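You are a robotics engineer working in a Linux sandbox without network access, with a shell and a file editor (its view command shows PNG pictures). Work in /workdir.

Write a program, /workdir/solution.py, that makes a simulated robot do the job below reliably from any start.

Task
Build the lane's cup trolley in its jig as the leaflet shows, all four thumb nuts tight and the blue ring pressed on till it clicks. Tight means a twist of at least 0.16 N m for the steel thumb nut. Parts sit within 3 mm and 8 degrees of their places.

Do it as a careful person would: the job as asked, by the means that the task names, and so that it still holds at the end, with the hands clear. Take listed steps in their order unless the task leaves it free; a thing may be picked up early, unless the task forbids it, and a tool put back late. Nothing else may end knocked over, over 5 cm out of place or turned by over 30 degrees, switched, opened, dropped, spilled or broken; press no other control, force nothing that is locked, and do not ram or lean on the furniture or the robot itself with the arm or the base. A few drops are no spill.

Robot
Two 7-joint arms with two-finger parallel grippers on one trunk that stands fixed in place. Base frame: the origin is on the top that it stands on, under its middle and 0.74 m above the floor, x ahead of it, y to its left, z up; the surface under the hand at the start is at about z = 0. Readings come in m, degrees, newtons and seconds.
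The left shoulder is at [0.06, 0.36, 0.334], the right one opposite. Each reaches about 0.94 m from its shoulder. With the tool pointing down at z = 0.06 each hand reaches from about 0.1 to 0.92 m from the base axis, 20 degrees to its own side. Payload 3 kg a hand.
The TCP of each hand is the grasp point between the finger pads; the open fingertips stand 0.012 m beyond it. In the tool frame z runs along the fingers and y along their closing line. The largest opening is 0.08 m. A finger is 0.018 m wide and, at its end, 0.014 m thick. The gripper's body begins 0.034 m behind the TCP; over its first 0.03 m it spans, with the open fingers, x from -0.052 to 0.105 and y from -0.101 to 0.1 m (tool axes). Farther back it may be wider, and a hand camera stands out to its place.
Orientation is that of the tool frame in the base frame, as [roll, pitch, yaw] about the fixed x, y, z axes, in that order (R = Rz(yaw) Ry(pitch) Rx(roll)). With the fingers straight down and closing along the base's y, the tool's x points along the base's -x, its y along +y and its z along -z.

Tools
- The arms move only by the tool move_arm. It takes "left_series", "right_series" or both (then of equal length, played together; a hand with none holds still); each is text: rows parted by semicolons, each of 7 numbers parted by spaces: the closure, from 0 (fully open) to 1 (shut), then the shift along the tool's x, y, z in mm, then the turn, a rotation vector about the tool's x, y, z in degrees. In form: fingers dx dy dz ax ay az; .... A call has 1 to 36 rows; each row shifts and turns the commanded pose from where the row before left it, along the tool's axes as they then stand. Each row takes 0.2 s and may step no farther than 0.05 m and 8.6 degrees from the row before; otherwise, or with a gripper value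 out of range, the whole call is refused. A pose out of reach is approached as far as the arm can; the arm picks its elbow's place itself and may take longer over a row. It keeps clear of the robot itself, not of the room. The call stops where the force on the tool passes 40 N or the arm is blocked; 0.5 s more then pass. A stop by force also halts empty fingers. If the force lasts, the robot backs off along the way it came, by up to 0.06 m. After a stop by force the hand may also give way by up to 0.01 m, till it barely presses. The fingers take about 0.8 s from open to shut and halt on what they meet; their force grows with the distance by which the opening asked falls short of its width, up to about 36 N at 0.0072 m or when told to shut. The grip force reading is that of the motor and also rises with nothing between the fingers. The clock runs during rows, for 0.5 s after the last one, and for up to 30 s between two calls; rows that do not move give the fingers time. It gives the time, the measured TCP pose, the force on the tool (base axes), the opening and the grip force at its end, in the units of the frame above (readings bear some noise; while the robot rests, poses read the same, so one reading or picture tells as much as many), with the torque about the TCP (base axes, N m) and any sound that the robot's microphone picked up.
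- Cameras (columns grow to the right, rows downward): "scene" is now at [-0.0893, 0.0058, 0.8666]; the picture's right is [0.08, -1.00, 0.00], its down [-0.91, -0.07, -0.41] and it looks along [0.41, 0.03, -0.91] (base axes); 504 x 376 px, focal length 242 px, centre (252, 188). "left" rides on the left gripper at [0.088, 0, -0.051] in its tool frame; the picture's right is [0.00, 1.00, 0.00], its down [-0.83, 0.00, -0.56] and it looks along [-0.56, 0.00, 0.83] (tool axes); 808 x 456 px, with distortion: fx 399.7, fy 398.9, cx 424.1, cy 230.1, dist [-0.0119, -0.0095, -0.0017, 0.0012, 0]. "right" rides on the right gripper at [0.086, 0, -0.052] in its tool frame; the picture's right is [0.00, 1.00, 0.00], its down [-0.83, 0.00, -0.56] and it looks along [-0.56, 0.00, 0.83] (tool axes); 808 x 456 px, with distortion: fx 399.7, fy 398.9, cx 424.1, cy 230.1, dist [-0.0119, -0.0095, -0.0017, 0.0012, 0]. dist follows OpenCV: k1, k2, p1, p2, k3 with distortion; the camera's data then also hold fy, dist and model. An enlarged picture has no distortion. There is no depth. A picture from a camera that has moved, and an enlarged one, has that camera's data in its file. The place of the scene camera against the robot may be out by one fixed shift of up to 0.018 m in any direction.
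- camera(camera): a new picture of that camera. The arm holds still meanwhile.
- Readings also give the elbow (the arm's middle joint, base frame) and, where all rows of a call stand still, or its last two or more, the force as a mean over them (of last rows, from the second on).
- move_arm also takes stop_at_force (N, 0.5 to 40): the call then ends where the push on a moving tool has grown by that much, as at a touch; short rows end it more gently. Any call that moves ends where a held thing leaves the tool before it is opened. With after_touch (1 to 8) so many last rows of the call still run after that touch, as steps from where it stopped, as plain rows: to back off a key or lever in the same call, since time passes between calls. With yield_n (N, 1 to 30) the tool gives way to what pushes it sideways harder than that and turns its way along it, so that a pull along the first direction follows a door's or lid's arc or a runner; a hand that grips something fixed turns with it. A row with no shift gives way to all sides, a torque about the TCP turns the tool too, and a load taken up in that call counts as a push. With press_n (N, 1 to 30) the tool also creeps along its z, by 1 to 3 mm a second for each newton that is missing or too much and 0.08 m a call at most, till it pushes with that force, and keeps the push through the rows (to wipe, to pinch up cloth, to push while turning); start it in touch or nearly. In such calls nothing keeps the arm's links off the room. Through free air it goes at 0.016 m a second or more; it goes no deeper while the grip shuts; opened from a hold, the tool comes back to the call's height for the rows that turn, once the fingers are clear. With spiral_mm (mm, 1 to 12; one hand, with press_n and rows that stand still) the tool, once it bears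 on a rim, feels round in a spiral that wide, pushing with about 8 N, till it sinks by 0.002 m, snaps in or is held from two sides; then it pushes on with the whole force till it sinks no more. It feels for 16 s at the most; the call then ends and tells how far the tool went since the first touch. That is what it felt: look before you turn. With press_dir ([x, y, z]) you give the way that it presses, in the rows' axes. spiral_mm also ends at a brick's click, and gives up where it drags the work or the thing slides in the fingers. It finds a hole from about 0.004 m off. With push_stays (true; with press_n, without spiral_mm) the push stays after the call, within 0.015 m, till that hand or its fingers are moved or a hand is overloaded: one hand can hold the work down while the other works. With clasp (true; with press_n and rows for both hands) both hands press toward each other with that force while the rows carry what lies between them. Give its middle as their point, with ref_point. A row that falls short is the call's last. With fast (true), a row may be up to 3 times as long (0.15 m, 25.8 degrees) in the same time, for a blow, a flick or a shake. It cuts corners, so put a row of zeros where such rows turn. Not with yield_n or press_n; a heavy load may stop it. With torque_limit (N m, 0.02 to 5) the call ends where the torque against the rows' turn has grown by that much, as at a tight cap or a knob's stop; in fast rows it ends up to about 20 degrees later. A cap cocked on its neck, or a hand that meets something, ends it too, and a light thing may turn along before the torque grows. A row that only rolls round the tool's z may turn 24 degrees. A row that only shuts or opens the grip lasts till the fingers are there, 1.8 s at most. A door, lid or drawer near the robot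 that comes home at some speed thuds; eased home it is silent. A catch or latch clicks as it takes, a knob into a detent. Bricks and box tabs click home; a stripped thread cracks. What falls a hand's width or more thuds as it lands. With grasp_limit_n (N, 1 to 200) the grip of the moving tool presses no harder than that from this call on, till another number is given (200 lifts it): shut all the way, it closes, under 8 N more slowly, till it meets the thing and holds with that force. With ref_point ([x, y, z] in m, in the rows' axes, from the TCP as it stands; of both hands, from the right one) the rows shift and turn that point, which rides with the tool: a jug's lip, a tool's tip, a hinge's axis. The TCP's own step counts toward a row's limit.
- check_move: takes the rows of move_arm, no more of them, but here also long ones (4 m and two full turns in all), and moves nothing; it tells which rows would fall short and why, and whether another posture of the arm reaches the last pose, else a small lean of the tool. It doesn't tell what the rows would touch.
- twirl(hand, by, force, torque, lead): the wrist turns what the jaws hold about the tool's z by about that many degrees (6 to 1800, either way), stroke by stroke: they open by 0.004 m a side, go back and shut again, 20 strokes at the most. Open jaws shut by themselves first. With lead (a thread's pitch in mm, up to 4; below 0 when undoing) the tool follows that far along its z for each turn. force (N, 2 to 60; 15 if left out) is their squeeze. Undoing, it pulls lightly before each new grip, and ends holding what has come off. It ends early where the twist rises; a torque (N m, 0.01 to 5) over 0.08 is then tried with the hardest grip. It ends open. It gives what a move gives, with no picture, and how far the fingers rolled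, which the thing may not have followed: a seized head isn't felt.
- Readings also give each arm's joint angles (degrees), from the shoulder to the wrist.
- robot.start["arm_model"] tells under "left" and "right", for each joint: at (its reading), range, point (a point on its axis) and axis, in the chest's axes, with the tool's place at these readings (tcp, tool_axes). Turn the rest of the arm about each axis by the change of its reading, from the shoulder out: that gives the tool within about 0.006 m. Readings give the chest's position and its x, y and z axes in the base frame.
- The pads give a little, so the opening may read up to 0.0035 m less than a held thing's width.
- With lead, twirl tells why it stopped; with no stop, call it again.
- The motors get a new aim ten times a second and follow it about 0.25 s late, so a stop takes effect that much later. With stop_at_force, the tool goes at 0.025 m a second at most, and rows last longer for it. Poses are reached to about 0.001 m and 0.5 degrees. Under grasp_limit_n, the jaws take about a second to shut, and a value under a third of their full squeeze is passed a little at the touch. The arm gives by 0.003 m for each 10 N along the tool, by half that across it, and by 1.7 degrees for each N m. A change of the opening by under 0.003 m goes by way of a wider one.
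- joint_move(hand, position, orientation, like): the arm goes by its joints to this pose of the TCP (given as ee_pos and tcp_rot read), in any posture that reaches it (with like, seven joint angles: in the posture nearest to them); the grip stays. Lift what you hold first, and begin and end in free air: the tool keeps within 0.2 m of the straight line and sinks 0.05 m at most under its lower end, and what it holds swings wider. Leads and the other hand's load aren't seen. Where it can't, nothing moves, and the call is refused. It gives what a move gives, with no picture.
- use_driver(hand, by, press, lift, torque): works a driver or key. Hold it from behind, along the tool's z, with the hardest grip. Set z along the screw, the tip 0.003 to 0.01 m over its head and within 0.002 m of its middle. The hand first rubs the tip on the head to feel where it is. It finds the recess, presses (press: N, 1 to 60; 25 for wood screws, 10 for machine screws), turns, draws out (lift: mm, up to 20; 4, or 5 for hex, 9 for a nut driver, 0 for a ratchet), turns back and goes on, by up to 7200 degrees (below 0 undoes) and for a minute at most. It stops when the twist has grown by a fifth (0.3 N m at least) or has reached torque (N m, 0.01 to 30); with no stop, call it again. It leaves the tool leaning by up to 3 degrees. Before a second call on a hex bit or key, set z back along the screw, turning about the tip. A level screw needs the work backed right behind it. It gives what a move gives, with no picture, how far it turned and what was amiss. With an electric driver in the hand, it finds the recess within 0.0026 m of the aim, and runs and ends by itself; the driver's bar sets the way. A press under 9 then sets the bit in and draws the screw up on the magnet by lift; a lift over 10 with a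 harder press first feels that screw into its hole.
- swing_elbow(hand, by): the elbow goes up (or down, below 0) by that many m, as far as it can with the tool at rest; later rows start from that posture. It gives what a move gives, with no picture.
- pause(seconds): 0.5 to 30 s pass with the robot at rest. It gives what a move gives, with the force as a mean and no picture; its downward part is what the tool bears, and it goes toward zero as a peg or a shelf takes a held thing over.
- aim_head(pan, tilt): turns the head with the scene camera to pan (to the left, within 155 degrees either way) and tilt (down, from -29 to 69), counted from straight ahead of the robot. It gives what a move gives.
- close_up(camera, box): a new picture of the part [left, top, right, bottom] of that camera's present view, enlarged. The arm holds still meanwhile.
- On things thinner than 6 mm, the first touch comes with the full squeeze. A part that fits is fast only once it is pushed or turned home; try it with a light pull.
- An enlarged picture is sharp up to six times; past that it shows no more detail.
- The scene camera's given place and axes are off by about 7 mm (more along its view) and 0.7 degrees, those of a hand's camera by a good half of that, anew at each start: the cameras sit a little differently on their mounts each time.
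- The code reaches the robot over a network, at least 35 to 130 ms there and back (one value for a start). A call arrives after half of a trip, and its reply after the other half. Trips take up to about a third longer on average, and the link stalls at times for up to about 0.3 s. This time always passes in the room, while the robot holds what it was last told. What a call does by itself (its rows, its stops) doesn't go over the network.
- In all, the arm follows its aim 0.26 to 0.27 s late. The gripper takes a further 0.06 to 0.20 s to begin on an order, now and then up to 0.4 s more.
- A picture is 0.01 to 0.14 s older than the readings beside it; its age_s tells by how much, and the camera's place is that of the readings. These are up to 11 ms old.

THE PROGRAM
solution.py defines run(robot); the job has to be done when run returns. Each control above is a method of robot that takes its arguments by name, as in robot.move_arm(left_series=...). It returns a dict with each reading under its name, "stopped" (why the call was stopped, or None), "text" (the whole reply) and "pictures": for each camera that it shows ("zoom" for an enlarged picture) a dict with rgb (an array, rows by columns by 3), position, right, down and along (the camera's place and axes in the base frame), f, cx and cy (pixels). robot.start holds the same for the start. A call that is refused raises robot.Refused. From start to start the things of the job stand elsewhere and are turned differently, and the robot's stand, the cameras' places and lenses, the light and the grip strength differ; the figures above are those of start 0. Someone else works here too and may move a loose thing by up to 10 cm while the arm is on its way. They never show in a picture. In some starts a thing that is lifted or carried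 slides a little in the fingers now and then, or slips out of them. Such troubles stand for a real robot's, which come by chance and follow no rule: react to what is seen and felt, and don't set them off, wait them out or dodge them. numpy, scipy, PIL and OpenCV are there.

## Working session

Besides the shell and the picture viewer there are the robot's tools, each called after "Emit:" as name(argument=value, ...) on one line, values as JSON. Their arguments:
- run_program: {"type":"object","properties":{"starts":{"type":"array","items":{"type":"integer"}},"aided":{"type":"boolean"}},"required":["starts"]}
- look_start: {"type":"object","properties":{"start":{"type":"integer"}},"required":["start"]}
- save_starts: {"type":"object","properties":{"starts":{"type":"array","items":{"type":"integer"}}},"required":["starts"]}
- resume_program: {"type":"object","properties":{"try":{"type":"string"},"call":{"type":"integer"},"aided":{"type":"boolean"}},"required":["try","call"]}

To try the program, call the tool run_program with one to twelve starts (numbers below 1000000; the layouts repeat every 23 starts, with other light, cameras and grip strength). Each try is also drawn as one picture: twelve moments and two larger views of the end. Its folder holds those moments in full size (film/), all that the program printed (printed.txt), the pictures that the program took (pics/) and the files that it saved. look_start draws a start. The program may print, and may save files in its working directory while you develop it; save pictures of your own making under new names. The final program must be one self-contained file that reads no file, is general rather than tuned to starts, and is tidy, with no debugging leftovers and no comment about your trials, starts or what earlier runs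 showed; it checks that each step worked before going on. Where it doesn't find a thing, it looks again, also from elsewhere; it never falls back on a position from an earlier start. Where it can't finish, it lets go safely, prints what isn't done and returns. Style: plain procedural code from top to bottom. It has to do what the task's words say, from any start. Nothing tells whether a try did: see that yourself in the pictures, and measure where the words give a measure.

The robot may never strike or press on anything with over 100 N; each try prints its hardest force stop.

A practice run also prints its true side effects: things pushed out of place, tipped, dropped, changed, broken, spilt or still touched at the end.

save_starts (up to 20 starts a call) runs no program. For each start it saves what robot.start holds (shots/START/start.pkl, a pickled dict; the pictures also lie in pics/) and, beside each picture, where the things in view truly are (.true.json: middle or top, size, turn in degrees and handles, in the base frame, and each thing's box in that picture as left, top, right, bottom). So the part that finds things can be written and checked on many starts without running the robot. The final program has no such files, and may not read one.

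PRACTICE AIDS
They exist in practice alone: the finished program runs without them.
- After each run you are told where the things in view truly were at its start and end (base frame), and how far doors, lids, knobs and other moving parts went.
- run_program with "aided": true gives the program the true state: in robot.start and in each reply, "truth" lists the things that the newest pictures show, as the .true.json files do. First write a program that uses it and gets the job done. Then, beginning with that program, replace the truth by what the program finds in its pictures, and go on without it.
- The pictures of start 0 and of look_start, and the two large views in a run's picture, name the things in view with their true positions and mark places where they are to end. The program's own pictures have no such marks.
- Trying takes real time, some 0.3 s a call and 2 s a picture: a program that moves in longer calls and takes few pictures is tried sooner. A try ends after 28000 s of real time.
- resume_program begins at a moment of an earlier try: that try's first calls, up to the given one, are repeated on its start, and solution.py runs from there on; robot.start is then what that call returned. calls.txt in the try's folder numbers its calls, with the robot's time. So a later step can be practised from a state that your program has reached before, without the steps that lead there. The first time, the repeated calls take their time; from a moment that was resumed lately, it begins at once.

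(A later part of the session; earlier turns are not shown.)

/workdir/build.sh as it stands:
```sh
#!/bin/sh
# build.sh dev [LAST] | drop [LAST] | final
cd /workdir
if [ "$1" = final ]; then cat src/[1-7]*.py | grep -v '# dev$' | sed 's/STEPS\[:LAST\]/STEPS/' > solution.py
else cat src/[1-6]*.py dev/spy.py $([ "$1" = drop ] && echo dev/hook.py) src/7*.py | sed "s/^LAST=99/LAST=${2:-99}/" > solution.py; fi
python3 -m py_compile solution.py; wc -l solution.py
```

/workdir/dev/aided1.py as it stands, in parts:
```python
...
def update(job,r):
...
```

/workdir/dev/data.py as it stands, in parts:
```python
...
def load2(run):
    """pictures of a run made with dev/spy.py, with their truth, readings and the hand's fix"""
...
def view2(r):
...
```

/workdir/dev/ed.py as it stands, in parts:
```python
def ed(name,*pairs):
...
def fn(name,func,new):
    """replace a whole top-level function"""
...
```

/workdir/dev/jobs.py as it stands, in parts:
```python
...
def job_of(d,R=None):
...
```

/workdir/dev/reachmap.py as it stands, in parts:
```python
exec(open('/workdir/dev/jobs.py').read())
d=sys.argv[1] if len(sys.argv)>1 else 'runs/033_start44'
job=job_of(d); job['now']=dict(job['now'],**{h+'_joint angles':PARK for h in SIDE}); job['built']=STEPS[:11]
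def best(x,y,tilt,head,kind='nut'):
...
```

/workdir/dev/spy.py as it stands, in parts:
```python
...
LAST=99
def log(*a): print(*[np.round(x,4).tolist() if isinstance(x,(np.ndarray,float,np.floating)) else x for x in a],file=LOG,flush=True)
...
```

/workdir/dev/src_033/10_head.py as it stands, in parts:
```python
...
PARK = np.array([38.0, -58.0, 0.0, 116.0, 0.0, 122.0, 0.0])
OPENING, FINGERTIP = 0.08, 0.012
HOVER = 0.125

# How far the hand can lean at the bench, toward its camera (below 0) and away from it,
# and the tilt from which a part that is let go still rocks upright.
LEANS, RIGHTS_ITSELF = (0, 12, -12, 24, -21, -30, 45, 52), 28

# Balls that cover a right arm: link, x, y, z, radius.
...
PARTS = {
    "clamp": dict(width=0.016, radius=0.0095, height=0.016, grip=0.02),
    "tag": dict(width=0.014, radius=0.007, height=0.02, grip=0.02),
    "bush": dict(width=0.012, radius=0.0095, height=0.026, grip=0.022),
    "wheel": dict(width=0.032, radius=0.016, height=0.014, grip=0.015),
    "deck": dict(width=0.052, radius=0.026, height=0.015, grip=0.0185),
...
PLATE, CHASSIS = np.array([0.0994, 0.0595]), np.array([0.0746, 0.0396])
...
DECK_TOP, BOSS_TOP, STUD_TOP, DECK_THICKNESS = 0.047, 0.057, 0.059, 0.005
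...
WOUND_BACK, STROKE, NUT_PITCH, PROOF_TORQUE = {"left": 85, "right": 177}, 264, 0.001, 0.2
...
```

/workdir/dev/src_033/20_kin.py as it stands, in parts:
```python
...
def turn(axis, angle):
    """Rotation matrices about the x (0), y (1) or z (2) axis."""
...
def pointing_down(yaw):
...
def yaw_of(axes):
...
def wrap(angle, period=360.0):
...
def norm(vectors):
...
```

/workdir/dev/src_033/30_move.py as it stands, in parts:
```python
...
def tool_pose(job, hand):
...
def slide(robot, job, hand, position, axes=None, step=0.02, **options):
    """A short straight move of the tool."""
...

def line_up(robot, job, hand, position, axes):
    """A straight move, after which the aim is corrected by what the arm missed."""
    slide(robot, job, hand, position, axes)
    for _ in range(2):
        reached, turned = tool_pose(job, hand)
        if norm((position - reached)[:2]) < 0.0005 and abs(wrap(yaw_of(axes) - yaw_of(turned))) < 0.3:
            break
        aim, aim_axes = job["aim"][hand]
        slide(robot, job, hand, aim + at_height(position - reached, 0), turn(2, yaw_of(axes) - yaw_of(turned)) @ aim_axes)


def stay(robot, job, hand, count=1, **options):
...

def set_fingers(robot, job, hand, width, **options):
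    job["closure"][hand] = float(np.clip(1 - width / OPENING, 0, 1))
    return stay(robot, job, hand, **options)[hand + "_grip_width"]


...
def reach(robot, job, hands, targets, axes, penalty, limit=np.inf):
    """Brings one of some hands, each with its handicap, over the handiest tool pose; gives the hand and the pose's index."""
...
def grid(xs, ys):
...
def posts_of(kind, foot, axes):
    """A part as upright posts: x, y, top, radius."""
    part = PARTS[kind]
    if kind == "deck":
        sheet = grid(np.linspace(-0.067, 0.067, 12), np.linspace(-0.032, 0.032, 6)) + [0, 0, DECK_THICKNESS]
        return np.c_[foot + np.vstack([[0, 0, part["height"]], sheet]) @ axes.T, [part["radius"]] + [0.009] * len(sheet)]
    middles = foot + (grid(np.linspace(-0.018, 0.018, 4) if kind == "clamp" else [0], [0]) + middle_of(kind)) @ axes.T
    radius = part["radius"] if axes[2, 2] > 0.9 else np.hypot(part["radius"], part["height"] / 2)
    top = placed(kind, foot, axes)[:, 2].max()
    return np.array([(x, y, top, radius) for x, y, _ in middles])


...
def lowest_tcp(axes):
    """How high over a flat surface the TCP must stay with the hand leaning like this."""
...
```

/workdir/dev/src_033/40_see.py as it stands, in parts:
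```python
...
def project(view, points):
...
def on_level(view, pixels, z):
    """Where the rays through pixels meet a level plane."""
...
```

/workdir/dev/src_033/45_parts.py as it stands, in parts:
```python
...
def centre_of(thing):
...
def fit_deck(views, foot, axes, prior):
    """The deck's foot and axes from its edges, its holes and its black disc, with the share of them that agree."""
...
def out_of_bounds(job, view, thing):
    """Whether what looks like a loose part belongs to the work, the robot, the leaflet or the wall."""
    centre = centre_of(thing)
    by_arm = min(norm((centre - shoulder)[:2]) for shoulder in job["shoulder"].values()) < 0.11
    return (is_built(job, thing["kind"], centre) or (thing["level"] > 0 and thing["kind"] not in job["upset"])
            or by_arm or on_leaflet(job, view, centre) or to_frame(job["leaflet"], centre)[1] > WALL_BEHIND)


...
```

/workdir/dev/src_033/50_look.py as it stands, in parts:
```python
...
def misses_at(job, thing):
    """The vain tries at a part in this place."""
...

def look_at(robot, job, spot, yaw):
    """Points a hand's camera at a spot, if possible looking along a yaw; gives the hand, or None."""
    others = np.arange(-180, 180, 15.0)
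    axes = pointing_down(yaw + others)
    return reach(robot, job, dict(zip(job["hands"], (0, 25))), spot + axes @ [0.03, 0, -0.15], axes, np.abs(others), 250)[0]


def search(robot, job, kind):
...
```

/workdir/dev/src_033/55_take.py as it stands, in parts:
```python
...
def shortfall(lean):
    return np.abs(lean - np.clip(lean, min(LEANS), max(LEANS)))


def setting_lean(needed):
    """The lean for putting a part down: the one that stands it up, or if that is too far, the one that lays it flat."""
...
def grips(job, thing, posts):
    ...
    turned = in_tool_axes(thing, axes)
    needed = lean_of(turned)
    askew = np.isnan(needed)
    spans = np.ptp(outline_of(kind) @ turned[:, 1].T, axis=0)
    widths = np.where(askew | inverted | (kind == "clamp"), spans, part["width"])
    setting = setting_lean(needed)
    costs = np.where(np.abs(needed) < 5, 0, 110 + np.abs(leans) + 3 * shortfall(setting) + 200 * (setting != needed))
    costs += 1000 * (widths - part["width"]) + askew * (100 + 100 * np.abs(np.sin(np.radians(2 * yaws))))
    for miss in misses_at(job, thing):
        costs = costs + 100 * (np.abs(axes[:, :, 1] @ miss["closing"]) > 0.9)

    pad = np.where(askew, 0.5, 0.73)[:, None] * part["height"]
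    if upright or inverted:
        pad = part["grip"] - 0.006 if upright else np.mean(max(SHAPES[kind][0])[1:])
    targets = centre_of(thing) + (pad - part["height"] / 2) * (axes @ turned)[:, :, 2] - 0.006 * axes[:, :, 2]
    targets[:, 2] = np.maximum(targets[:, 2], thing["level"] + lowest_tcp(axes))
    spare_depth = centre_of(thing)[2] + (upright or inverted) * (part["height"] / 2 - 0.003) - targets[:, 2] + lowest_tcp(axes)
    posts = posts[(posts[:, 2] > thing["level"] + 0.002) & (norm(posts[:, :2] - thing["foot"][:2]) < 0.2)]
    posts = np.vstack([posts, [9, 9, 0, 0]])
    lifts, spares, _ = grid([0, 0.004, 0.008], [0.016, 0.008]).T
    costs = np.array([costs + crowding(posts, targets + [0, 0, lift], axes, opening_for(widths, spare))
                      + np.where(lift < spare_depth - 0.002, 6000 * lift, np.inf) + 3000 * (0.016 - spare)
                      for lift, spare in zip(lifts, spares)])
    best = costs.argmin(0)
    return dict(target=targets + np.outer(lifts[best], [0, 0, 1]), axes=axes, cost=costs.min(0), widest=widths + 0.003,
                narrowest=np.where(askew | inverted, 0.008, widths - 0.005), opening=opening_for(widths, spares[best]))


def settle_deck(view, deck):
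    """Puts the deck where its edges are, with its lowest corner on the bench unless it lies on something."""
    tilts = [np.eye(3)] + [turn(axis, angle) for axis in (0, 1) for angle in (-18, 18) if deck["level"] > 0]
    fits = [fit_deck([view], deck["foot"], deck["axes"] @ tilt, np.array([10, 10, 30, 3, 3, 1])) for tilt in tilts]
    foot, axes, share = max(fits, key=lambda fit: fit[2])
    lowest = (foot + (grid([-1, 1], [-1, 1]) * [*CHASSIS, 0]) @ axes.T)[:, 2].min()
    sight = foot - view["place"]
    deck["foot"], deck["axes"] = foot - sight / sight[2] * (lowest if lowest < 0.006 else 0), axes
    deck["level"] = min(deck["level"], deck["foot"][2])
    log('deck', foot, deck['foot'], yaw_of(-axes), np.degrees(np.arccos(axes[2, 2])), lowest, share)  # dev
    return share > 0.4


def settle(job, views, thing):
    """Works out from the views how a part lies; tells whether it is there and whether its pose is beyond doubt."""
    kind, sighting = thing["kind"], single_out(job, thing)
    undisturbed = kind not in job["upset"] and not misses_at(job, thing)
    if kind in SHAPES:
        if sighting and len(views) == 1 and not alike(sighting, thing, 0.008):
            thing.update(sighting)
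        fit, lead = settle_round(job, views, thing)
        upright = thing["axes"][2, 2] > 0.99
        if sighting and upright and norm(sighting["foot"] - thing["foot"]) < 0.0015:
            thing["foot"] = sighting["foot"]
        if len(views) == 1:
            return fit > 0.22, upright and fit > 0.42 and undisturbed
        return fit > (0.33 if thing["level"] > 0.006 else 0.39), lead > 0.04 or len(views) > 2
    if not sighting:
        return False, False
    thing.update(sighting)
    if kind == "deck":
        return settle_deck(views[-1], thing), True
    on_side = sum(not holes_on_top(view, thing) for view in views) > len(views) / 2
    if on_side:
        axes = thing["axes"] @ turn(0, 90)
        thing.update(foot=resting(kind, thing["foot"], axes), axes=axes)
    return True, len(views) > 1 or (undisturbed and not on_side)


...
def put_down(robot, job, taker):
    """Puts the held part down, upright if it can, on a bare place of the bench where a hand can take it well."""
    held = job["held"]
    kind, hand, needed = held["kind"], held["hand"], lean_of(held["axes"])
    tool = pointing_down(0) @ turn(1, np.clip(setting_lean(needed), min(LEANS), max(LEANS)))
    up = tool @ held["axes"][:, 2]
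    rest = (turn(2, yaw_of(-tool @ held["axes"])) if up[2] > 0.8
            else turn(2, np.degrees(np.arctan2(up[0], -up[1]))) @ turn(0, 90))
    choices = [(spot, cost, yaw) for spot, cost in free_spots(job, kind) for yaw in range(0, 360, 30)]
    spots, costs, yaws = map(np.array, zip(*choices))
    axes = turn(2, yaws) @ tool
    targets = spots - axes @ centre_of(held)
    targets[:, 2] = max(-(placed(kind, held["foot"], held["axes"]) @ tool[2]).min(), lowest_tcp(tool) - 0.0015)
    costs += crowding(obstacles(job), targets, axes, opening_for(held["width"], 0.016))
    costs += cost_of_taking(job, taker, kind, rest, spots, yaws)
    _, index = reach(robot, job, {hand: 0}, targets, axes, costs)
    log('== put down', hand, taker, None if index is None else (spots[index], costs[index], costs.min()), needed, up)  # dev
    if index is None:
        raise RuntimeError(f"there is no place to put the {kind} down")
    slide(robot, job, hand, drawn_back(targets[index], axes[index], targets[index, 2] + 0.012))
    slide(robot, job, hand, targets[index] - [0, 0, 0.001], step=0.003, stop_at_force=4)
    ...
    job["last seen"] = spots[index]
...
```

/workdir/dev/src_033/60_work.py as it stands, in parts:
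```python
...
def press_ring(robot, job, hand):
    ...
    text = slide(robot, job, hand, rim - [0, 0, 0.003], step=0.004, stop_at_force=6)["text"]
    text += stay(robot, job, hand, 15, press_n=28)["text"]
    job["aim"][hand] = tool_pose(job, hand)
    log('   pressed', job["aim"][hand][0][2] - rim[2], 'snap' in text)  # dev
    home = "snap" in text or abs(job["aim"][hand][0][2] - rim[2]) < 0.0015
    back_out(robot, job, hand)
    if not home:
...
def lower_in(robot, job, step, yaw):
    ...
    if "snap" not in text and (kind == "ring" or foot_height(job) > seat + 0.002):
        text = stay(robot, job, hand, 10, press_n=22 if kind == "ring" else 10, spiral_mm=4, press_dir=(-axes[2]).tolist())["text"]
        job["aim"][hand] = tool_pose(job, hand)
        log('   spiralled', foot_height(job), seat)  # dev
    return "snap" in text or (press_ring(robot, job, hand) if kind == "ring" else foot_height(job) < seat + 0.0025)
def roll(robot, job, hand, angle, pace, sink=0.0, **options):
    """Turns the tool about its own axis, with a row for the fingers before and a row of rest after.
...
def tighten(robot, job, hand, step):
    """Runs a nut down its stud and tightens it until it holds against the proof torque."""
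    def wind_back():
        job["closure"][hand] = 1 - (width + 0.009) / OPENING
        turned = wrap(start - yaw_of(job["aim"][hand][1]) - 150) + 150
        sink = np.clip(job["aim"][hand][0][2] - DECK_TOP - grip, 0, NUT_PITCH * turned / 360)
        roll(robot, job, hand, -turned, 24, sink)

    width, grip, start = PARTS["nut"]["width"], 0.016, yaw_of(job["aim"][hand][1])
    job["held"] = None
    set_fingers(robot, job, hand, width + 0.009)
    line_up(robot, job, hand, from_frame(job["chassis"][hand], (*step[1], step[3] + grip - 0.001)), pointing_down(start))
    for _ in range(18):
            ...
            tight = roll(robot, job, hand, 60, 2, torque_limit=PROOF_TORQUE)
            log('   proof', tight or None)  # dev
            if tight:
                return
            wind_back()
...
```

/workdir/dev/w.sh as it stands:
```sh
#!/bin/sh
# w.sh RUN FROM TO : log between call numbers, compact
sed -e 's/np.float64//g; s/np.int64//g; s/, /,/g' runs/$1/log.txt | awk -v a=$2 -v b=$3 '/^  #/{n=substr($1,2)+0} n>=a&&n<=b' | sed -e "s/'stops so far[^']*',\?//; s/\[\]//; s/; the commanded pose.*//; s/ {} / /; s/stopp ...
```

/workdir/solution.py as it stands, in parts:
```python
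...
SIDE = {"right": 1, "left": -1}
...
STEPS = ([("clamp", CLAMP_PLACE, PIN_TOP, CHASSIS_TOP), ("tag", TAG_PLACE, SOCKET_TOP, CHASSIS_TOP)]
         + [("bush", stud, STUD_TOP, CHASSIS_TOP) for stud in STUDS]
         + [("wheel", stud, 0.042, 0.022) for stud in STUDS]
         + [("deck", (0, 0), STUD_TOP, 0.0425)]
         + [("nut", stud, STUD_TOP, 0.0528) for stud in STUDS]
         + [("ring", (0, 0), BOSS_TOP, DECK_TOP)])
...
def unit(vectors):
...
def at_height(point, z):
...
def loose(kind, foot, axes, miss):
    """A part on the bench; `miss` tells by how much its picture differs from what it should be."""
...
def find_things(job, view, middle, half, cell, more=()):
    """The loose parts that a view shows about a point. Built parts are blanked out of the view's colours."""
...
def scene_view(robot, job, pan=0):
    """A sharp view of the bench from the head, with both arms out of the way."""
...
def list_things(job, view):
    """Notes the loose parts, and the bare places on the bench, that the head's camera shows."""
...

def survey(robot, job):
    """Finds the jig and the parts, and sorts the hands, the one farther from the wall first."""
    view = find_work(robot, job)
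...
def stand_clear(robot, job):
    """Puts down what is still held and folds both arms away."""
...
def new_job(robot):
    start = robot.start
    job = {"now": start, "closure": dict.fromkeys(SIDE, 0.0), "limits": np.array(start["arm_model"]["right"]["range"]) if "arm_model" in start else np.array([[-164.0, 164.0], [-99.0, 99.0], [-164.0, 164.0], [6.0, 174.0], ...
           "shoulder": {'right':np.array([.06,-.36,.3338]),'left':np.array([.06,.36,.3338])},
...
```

View /tmp/v.png

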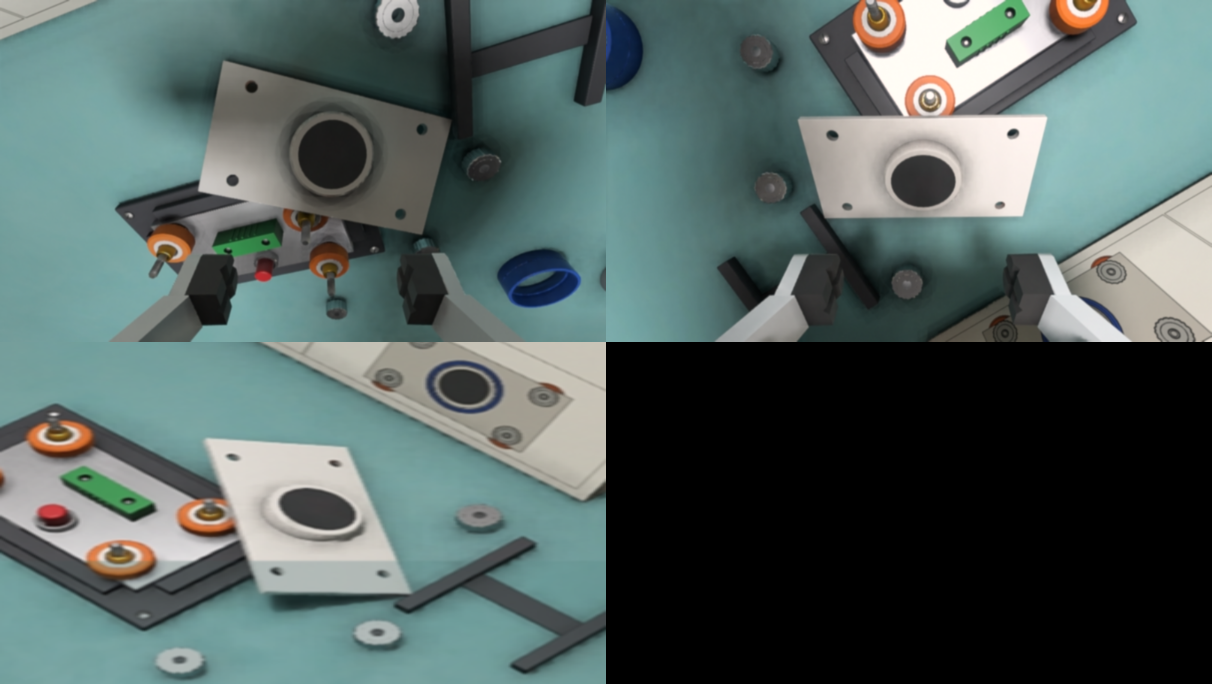

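```bash
cd /workdir; cat dev/ed.py; cat > /tmp/e.py <<'E'
exec(open('dev/ed.py').read())
ed('10','''# How far the hand can lean at the bench, toward its camera (below 0) and away from it,
# and the tilt from which a part that is let go still rocks upright.
LEANS, RIGHTS_ITSELF = (0, 12, -12, 24, -21, -30, 45, 52), 28
''','''# The hand's leans for a grip, toward its camera (below 0) and away from it; the range in which the fingertips
# reach the bench; and the tilt from which a part that is let go still rocks upright.
LEANS, LEAN_RANGE, RIGHTS_ITSELF = (0, 12, -12, 24, -21, -30, 45, 52, 58), (-30, 52), 28
''','OPENING, FINGERTIP = 0.08, 0.012\nHOVER = 0.125','OPENING, FINGERTIP, HOVER, GIVE_PER_NEWTON = 0.08, 0.012, 0.125, 0.0003')
fn('30','line_up','''def line_up(robot, job, hand, position, axes):
    """A straight move, after which the aim is corrected by what the arm missed."""
    slide(robot, job, hand, position, axes)
    for _ in range(2):
        reached, turned = tool_pose(job, hand)
        miss, twist = position - reached, wrap(yaw_of(axes) - yaw_of(turned))
        if norm(miss[:2]) < 0.0005 and abs(miss[2]) < 0.0015 and abs(twist) < 0.3:
            break
        aim, aim_axes = job["aim"][hand]
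        slide(robot, job, hand, aim + miss, turn(2, twist) @ aim_axes)
''')
ed('30','''def set_fingers(''','''def press(robot, job, hand, count, **options):
    """Rows of rest under a push, which leaves the aim beyond the tool by what the arm gives; gives the reply's text."""
    reply = stay(robot, job, hand, count, **options)
    position, axes = tool_pose(job, hand)
    job["aim"][hand] = position - GIVE_PER_NEWTON * np.array(reply[hand + "_force"]), axes
    return reply["text"]


def set_fingers(''')
ed('60','''    text += stay(robot, job, hand, 15, press_n=28)["text"]
    job["aim"][hand] = tool_pose(job, hand)
    log('   pressed', job["aim"][hand][0][2] - rim[2], 'snap' in text)  # dev
    home = "snap" in text or abs(job["aim"][hand][0][2] - rim[2]) < 0.0015
''','''    text += press(robot, job, hand, 15, press_n=28)
    log('   pressed', tool_pose(job, hand)[0][2] - rim[2], 'snap' in text)  # dev
    home = "snap" in text or abs(tool_pose(job, hand)[0][2] - rim[2]) < 0.0015
''','''        text = stay(robot, job, hand, 10, press_n=22 if kind == "ring" else 10, spiral_mm=4, press_dir=(-axes[2]).tolist())["text"]
        job["aim"][hand] = tool_pose(job, hand)
''','''        text = press(robot, job, hand, 10, press_n=22 if kind == "ring" else 10, spiral_mm=4, press_dir=(-axes[2]).tolist())
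''','''    """Runs a nut down its stud and tightens it until it holds against the proof torque."""
''','''    """Runs a nut down its stud and tightens it until it holds against the proof torque.

    The fingertips are kept clear of the deck, since rubbing on it would feel like a tight nut.
    """
''','''        sink = np.clip(job["aim"][hand][0][2] - DECK_TOP - grip, 0, NUT_PITCH * turned / 360)
        roll(robot, job, hand, -turned, 24, sink)

    width, grip, start = PARTS["nut"]["width"], 0.016, yaw_of(job["aim"][hand][1])
''','''        roll(robot, job, hand, -turned, 24, min(tips_over_deck() - 0.0035, NUT_PITCH * turned / 360))

    def tips_over_deck():
        return tool_pose(job, hand)[0][2] - FINGERTIP - DECK_TOP

    width, start = PARTS["nut"]["width"], yaw_of(job["aim"][hand][1])
''','step[3] + grip - 0.001)), pointing_down(start))','step[3] + 0.015)), pointing_down(start))',
'''            if tight:
''','''            if tight and tips_over_deck() > 0.0012:
''',"log('   proof', tight or None)","log('   proof', tight or None, tips_over_deck())")
ed('55','np.abs(lean - np.clip(lean, min(LEANS), max(LEANS)))','np.abs(lean - np.clip(lean, *LEAN_RANGE))',
'np.clip(setting_lean(needed), min(LEANS), max(LEANS))','np.clip(setting_lean(needed), *LEAN_RANGE)',
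'''    for miss in misses_at(job, thing):
        costs = costs + 100 * (np.abs(axes[:, :, 1] @ miss["closing"]) > 0.9)
''','''    costs += 12 * shortfall(leans)
    for miss in misses_at(job, thing):
        costs += 100 * (np.abs(axes[:, :, 1] @ miss["closing"]) > 0.9)
''','''    spare_depth = centre_of(thing)[2] + (upright or inverted) * (part["height"] / 2 - 0.003) - targets[:, 2] + lowest_tcp(axes)
''','''    tips = targets[:, 2] - np.abs(axes[:, 2]) @ [0.009, 0, FINGERTIP]
    spare_depth = centre_of(thing)[2] + (upright or inverted) * (part["height"] / 2 - 0.003) - tips
''','np.where(lift < spare_depth - 0.002, 6000 * lift, np.inf)','np.where(lift < spare_depth - 0.0005, 6000 * lift, np.inf)')
fn('55','settle_deck','''def settle_deck(view, deck, sighting):
    """Puts the deck where its edges are, with its lowest corner on the bench unless it lies on something."""
    guesses = [(guess["foot"], guess["axes"]) for guess in (sighting, deck) if guess]
    if sighting:
        tilts = [np.eye(3)] + [turn(axis, angle) for axis in (0, 1) for angle in (-22, 22)]
        pixel = project(view, sighting["foot"] + [0, 0, PARTS["deck"]["height"]])
        guesses += [(on_level(view, pixel, level) - PARTS["deck"]["height"] * (sighting["axes"] @ tilt)[:, 2],
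                     sighting["axes"] @ tilt) for level in (0.035, 0.06) for tilt in tilts]
    fits = []
    while guesses and all(fit[2] < 0.7 for fit in fits):
        fits.append(fit_deck([view], *guesses.pop(0), np.array([10, 10, 30, 3, 3, 1])))
    foot, axes, share = max(fits, key=lambda fit: fit[2])
    log('deck', foot, yaw_of(-axes), np.degrees(np.arccos(axes[2, 2])), [round(fit[2], 2) for fit in fits])  # dev
    if share < 0.4:
        return False
    lowest = (foot + (grid([-1, 1], [-1, 1]) * [*CHASSIS, 0]) @ axes.T)[:, 2].min()
    sight = foot - view["place"]
    deck.update(foot=foot - sight / sight[2] * (lowest if lowest < 0.006 else 0), axes=axes, level=max(lowest, 0.0))
    return True
''')
ed('55','''    if not sighting:
        return False, False
    thing.update(sighting)
    if kind == "deck":
        return settle_deck(views[-1], thing), True
''','''    if kind == "deck":
        return settle_deck(views[-1], thing, sighting), True
    if not sighting:
        return False, False
    thing.update(sighting)
''')
fn('50','look_at','''def look_at(robot, job, spot, yaw):
    """Points a hand's camera at a spot, if possible looking along a yaw; gives the hand, or None."""
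    others, leans, _ = grid(np.arange(-180, 180, 15.0), [0, 40]).T
    axes = pointing_down(yaw + others) @ turn(1, leans)
    hands = dict(zip(job["hands"], (0, 25)))
    return reach(robot, job, hands, spot + axes @ [0.03, 0, -0.15], axes, np.abs(others) + 2 * leans, 330)[0]
''')
ed('45','''    by_arm = min(norm((centre - shoulder)[:2]) for shoulder in job["shoulder"].values()) < 0.11
''','''    by_robot = min(norm((centre - shoulder)[:2]) for shoulder in job["shoulder"].values()) < 0.11 or norm(centre) < 0.05
''','or by_arm or','or by_robot or')
E
python3 /tmp/e.py; ./build.sh dev; cat > /tmp/a.py <<'E'
__name__='x'; sys_argv=0
import sys; sys.argv=['a']
exec(open('dev/reachmap.py').read())
for x,y,h in ((.0828,.0076,-76),(.173,.414,52)):
  for tilt,head in ((0,0),(90,h),(90,h+45),(90,h+90),(90,h+180)):
    c,o,w=best(x,y,tilt,head); print(x,y,tilt,head,[(round(r[0]),r[1],LEANS[r[2]%len(LEANS)],r[2]//len(LEANS)*15) for r in o])
E
python3 /tmp/a.py
```

```text
def ed(name,*pairs):
    import glob
    f=glob.glob('/workdir/src/'+name+'*')[0]; s=open(f).read()
    for a,b in zip(pairs[::2],pairs[1::2]):
        assert s.count(a)==1,(name,s.count(a),a[:60]); s=s.replace(a,b)
    open(f,'w').write(s)
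def fn(name,func,new):
    """replace a whole top-level function"""
    import glob,re
    f=glob.glob('/workdir/src/'+name+'*')[0]; s=open(f).read()
    m=re.search(r'^def '+func+r'\(.*?(?=^\S|\Z)',s.replace('\ndef '+func+'(','\ndef '+func+'(',1),re.S|re.M)
    i=m.start(); j=re.search(r'\n\n\n(?=\S)|\n*\Z',s[i:]).start()+i
    s=s[:i]+new.strip('\n')+s[j:] if new else s[:i]+s[j:].lstrip('\n'); open(f,'w').write(s)
1735 solution.py
0.0828 0.0076 0 0 [(324, 'right', 58, np.int64(45)), (322, 'left', 58, np.int64(315))]
0.0828 0.0076 90 -76 [(529, 'right', 58, np.int64(180)), (537, 'left', 58, np.int64(180))]
0.0828 0.0076 90 -31 [(651, 'right', 58, np.int64(90)), (597, 'left', 58, np.int64(90))]
0.0828 0.0076 90 14 [(599, 'right', 58, np.int64(90)), (608, 'left', 58, np.int64(90))]
0.0828 0.0076 90 104 [(309, 'right', 58, np.int64(0)), (318, 'left', 58, np.int64(0))]
0.173 0.414 0 0 [(313, 'left', 58, np.int64(30))]
0.173 0.414 90 52 [(589, 'left', 58, np.int64(90))]
0.173 0.414 90 97 [(258, 'left', 52, np.int64(0))]
0.173 0.414 90 142 [(259, 'left', 52, np.int64(0))]
0.173 0.414 90 232 [(589, 'left', 58, np.int64(270))]
```

```bash
cd /workdir; cat > dev/resume.py <<'E'
# resume.py RUN NBUILT [upset kinds] : solution.py that goes on from a resumed moment (hands empty)
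exec(open('/workdir/dev/jobs.py').read())
d='runs/'+sys.argv[1]; R=load2(d); job=job_of(d,R); fix={r['cam']:r['fix'].tolist() for r in R if r['cam'] in SIDE}
f=lambda t:tuple(map(float,t))
os.system('./build.sh dev '+os.environ.get('LAST','99'))
s=open('solution.py').read()
s=s.replace('    start = robot.start\n',f'''    start = robot.start = dict(robot.start, pictures={{h: dict(rgb=np.zeros((456,808,3))) for h in SIDE}}, arm_model={{h: dict(range={job['limits'].tolist()}, point=[[.06,-.36*SIDE[h],0]]) for h in SIDE}})
''')
s=s.replace('        survey(robot, job)\n',f'''        job.update(jig={f(job['jig'])},chassis={ {h:f(c) for h,c in job['chassis'].items()} },leaflet={f(job['leaflet'])},hands={job['hands']},built=STEPS[:{sys.argv[2]}],upset=set({sys.argv[3:]}))
        job['scene shift']=np.array({job['scene shift'].tolist()}); job['fix']={{h:np.array(v) for h,v in {fix}.items()}}
        for h in SIDE: job['closure'][h]=1-min(start[h+'_grip_width'],.08)/.08
        list_things(job, scene_view(robot, job))
''')
open('solution.py','w').write(s)
E
sh dev/w.sh 033_start44 574 584 | cut -c1-120 | head -12;  sh dev/w.sh 033_start43 335 340 | cut -c1-100| head -3; python3 dev/resume.py 033_start43 10 deck
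```

```text
  #574 m 1090.5 l [0.351,0.1522,0.0616] [-179.9,-0.2,139.7] F [0.3,-0.6,-0.4] T 0.09 w 0.0218 10.0 {'torque_limit': 0.07
  #575 m 1092.6 l [0.3506,0.1524,0.0622] [179.8,-0.3,-130.4] F [-0.4,-0.2,-0.3] T 0.01 w 0.0306 0.1 
  #576 m 1093.9 l [0.3509,0.1523,0.062] [179.8,-0.3,-130.6] F [0.6,0.4,0.9] T 0.06 w 0.0222 33.3 {'grasp_limit_n': 36} 
  #577 m 1097.9 l [0.3508,0.152,0.0619] [-179.9,-0.2,169.4] F [0.2,-3.5,-0.2] T 0.18 w 0.0222 32.7 
  #578 m 1099.8 l [0.3507,0.1521,0.0618] [179.7,0.0,-130.6] F [0.3,-0.7,0.4] T -0.04 w 0.0311 0.0 
  #579 m 1100.8 l [0.3508,0.1521,0.0618] [179.8,0.0,-130.7] F [0.1,0.6,-0.2] T 0.0 w 0.0218 32.8 
  #580 m 1103.2 l [0.3507,0.1522,0.0618] [179.9,0.0,-139.3] F [1.1,0.4,0.3] T -0.24 w 0.0215 32.7 {'torque_limit': 0.2} 
   proof True
  #581 m 1104.3 l [0.3507,0.1522,0.0618] [179.9,0.0,-139.2] F [-0.4,0.2,0.0] T 0.0 w 0.0312 0.1 
  #582 m 1105.8 l [0.3505,0.1523,0.1253] [179.9,0.0,-139.2] F [0.5,0.6,-0.2] T 0.01 w 0.0312 0.1 
REFUSED joint_move it found no way there; nothing moved
  #583 j 1108.0 l [0.3584,0.1226,0.3958] [177.3,1.6,-179.1] F [-0.1,-0.5,0.1] T 0.02 w 0.0312 0.0  
  #335 j 489.4 l [0.3482,0.0618,0.1275] [-179.2,-0.2,174.2] F [0.7,0.8,-0.4] T -0.01 w 0.0001 13.3  
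!! dropped
  #336 m 490.9 l [0.3467,0.0604,0.1273] [-179.3,-0.2,173.6] F [-0.1,-0.1,0.2] T -0.01 w 0.0603 0.2 
1735 solution.py
```

```bash
cd /workdir; cat > dev/hook2.py <<'E'


_close_on=close_on; _dropped=set(); _rng=None; _fit_part=fit_part
def close_on(robot,job,hand,thing,grip):
    global _rng
    if _rng is None: _rng=np.random.default_rng(int(robot.start['left_ee_pos'][0]*1e4+robot.start['right_ee_pos'][0]*1e5))
    ok=_close_on(robot,job,hand,thing,grip); n=len(job['built'])
    if ok and n not in _dropped:
        _dropped.add(n)
        if _rng.random()<DROP.get(thing['kind'],0):
            pos,axes=job['aim'][hand]; way=at_height(job['jig'],0)-at_height(pos,0); v=unit(way)*min(.035,norm(way)/4)
            loose_=1-min(job['held']['width']+.002,.08)/.08
            rows=lambda v:';'.join(f"{c:.3f} "+' '.join(f'{x:.2f}' for x in axes.T@v*1000)+' 0 0 0' for c in (loose_,)*4)
            if _rng.random()>.35 or 'every row' not in robot.check_move(**{hand+'_series':rows(v)})['text']:
                v=np.array([0,0,.01]); slide(robot,job,hand,pos-[0,0,.04]); pos=pos-[0,0,.04]
            log('!! forced',thing['kind'],pos,v)
            robot.move_arm(**{hand+'_series':rows(v)}); job['aim'][hand]=pos+4*v,axes
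            set_fingers(robot,job,hand,0)
    return ok
def tighten(robot,job,hand,step):
    job['held']=None
def fit_part(robot,job,step):
    try: return _fit_part(robot,job,step)
    except RuntimeError as e:
        log('!! FAILED',str(e)); print('FAILED',len(job['built']),e); stand_clear(robot,job)
        job['misses']=[]; list_things(job,scene_view(robot,job)); return step
DROP=dict(clamp=.6,tag=.7,bush=.45,wheel=.2,deck=.8,nut=1,ring=.7)
E
cat > build.sh <<'E'
#!/bin/sh
# build.sh dev [LAST] | drop [LAST] | slip [LAST] | final
cd /workdir
if [ "$1" = final ]; then cat src/[1-7]*.py | grep -v '# dev$' | sed 's/STEPS\[:LAST\]/STEPS/' > solution.py
else cat src/[1-6]*.py dev/spy.py $([ "$1" = drop ] && echo dev/hook.py) $([ "$1" = slip ] && echo dev/hook2.py) src/7*.py | sed "s/^LAST=99/LAST=${2:-99}/" > solution.py; fi
python3 -m py_compile solution.py; wc -l solution.py
E
cat > /tmp/a.py <<'E'
exec(open('dev/jobs.py').read())
log=lambda *a:print(*[np.round(x,4) if isinstance(x,np.ndarray) else x for x in a])
d='runs/033_start43'; R=load2(d); job=job_of(d,R); job['built']=STEPS[:10]; job['upset']={'deck'}
for n in (351,355):
    v=view2([r for r in R if r['n']==n][0]); t=time.time()
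    s=[x for x in find_things(job,v,on_level(v,v['centre'],0),.14,.0005) if x['kind']=='deck']
    deck=loose('deck',np.array([.364,.02,.004]),np.eye(3),0.)
    print(settle_deck(v,deck,s[0]),deck['foot'],deck['level'],time.time()-t)
E
python3 /tmp/a.py; ./build.sh slip; rm -rf dev/src_035; cp -r src dev/src_035
```

```text
deck [0.3541 0.0233 0.0202] 12.134490972833689 29.13221403041048 [np.float64(0.84)]
True [0.3539 0.0236 0.0197] 0.000509685169402186 0.8388404846191406
deck [0.3544 0.0248 0.0203] 12.233408990178361 28.222870926369627 [np.float64(0.29), np.float64(0.77)]
True [0.3544 0.0246 0.0189] 0.0014384432219020638 1.043426513671875
1762 solution.py
```

```bash
cd /workdir; cat > /tmp/e.py <<'E'
exec(open('dev/ed.py').read())
ed('55','''    sight = foot - view["place"]
    deck.update(foot=foot - sight / sight[2] * (lowest if lowest < 0.006 else 0), axes=axes, level=max(lowest, 0.0))
''','''    sight, level = foot - view["place"], lowest * (lowest > 0.006)
    deck.update(foot=foot - sight / sight[2] * (lowest - level), axes=axes, level=level)
''')
E
python3 /tmp/e.py; ./build.sh slip; cp src/* dev/src_035/
```

```text
1762 solution.py
```

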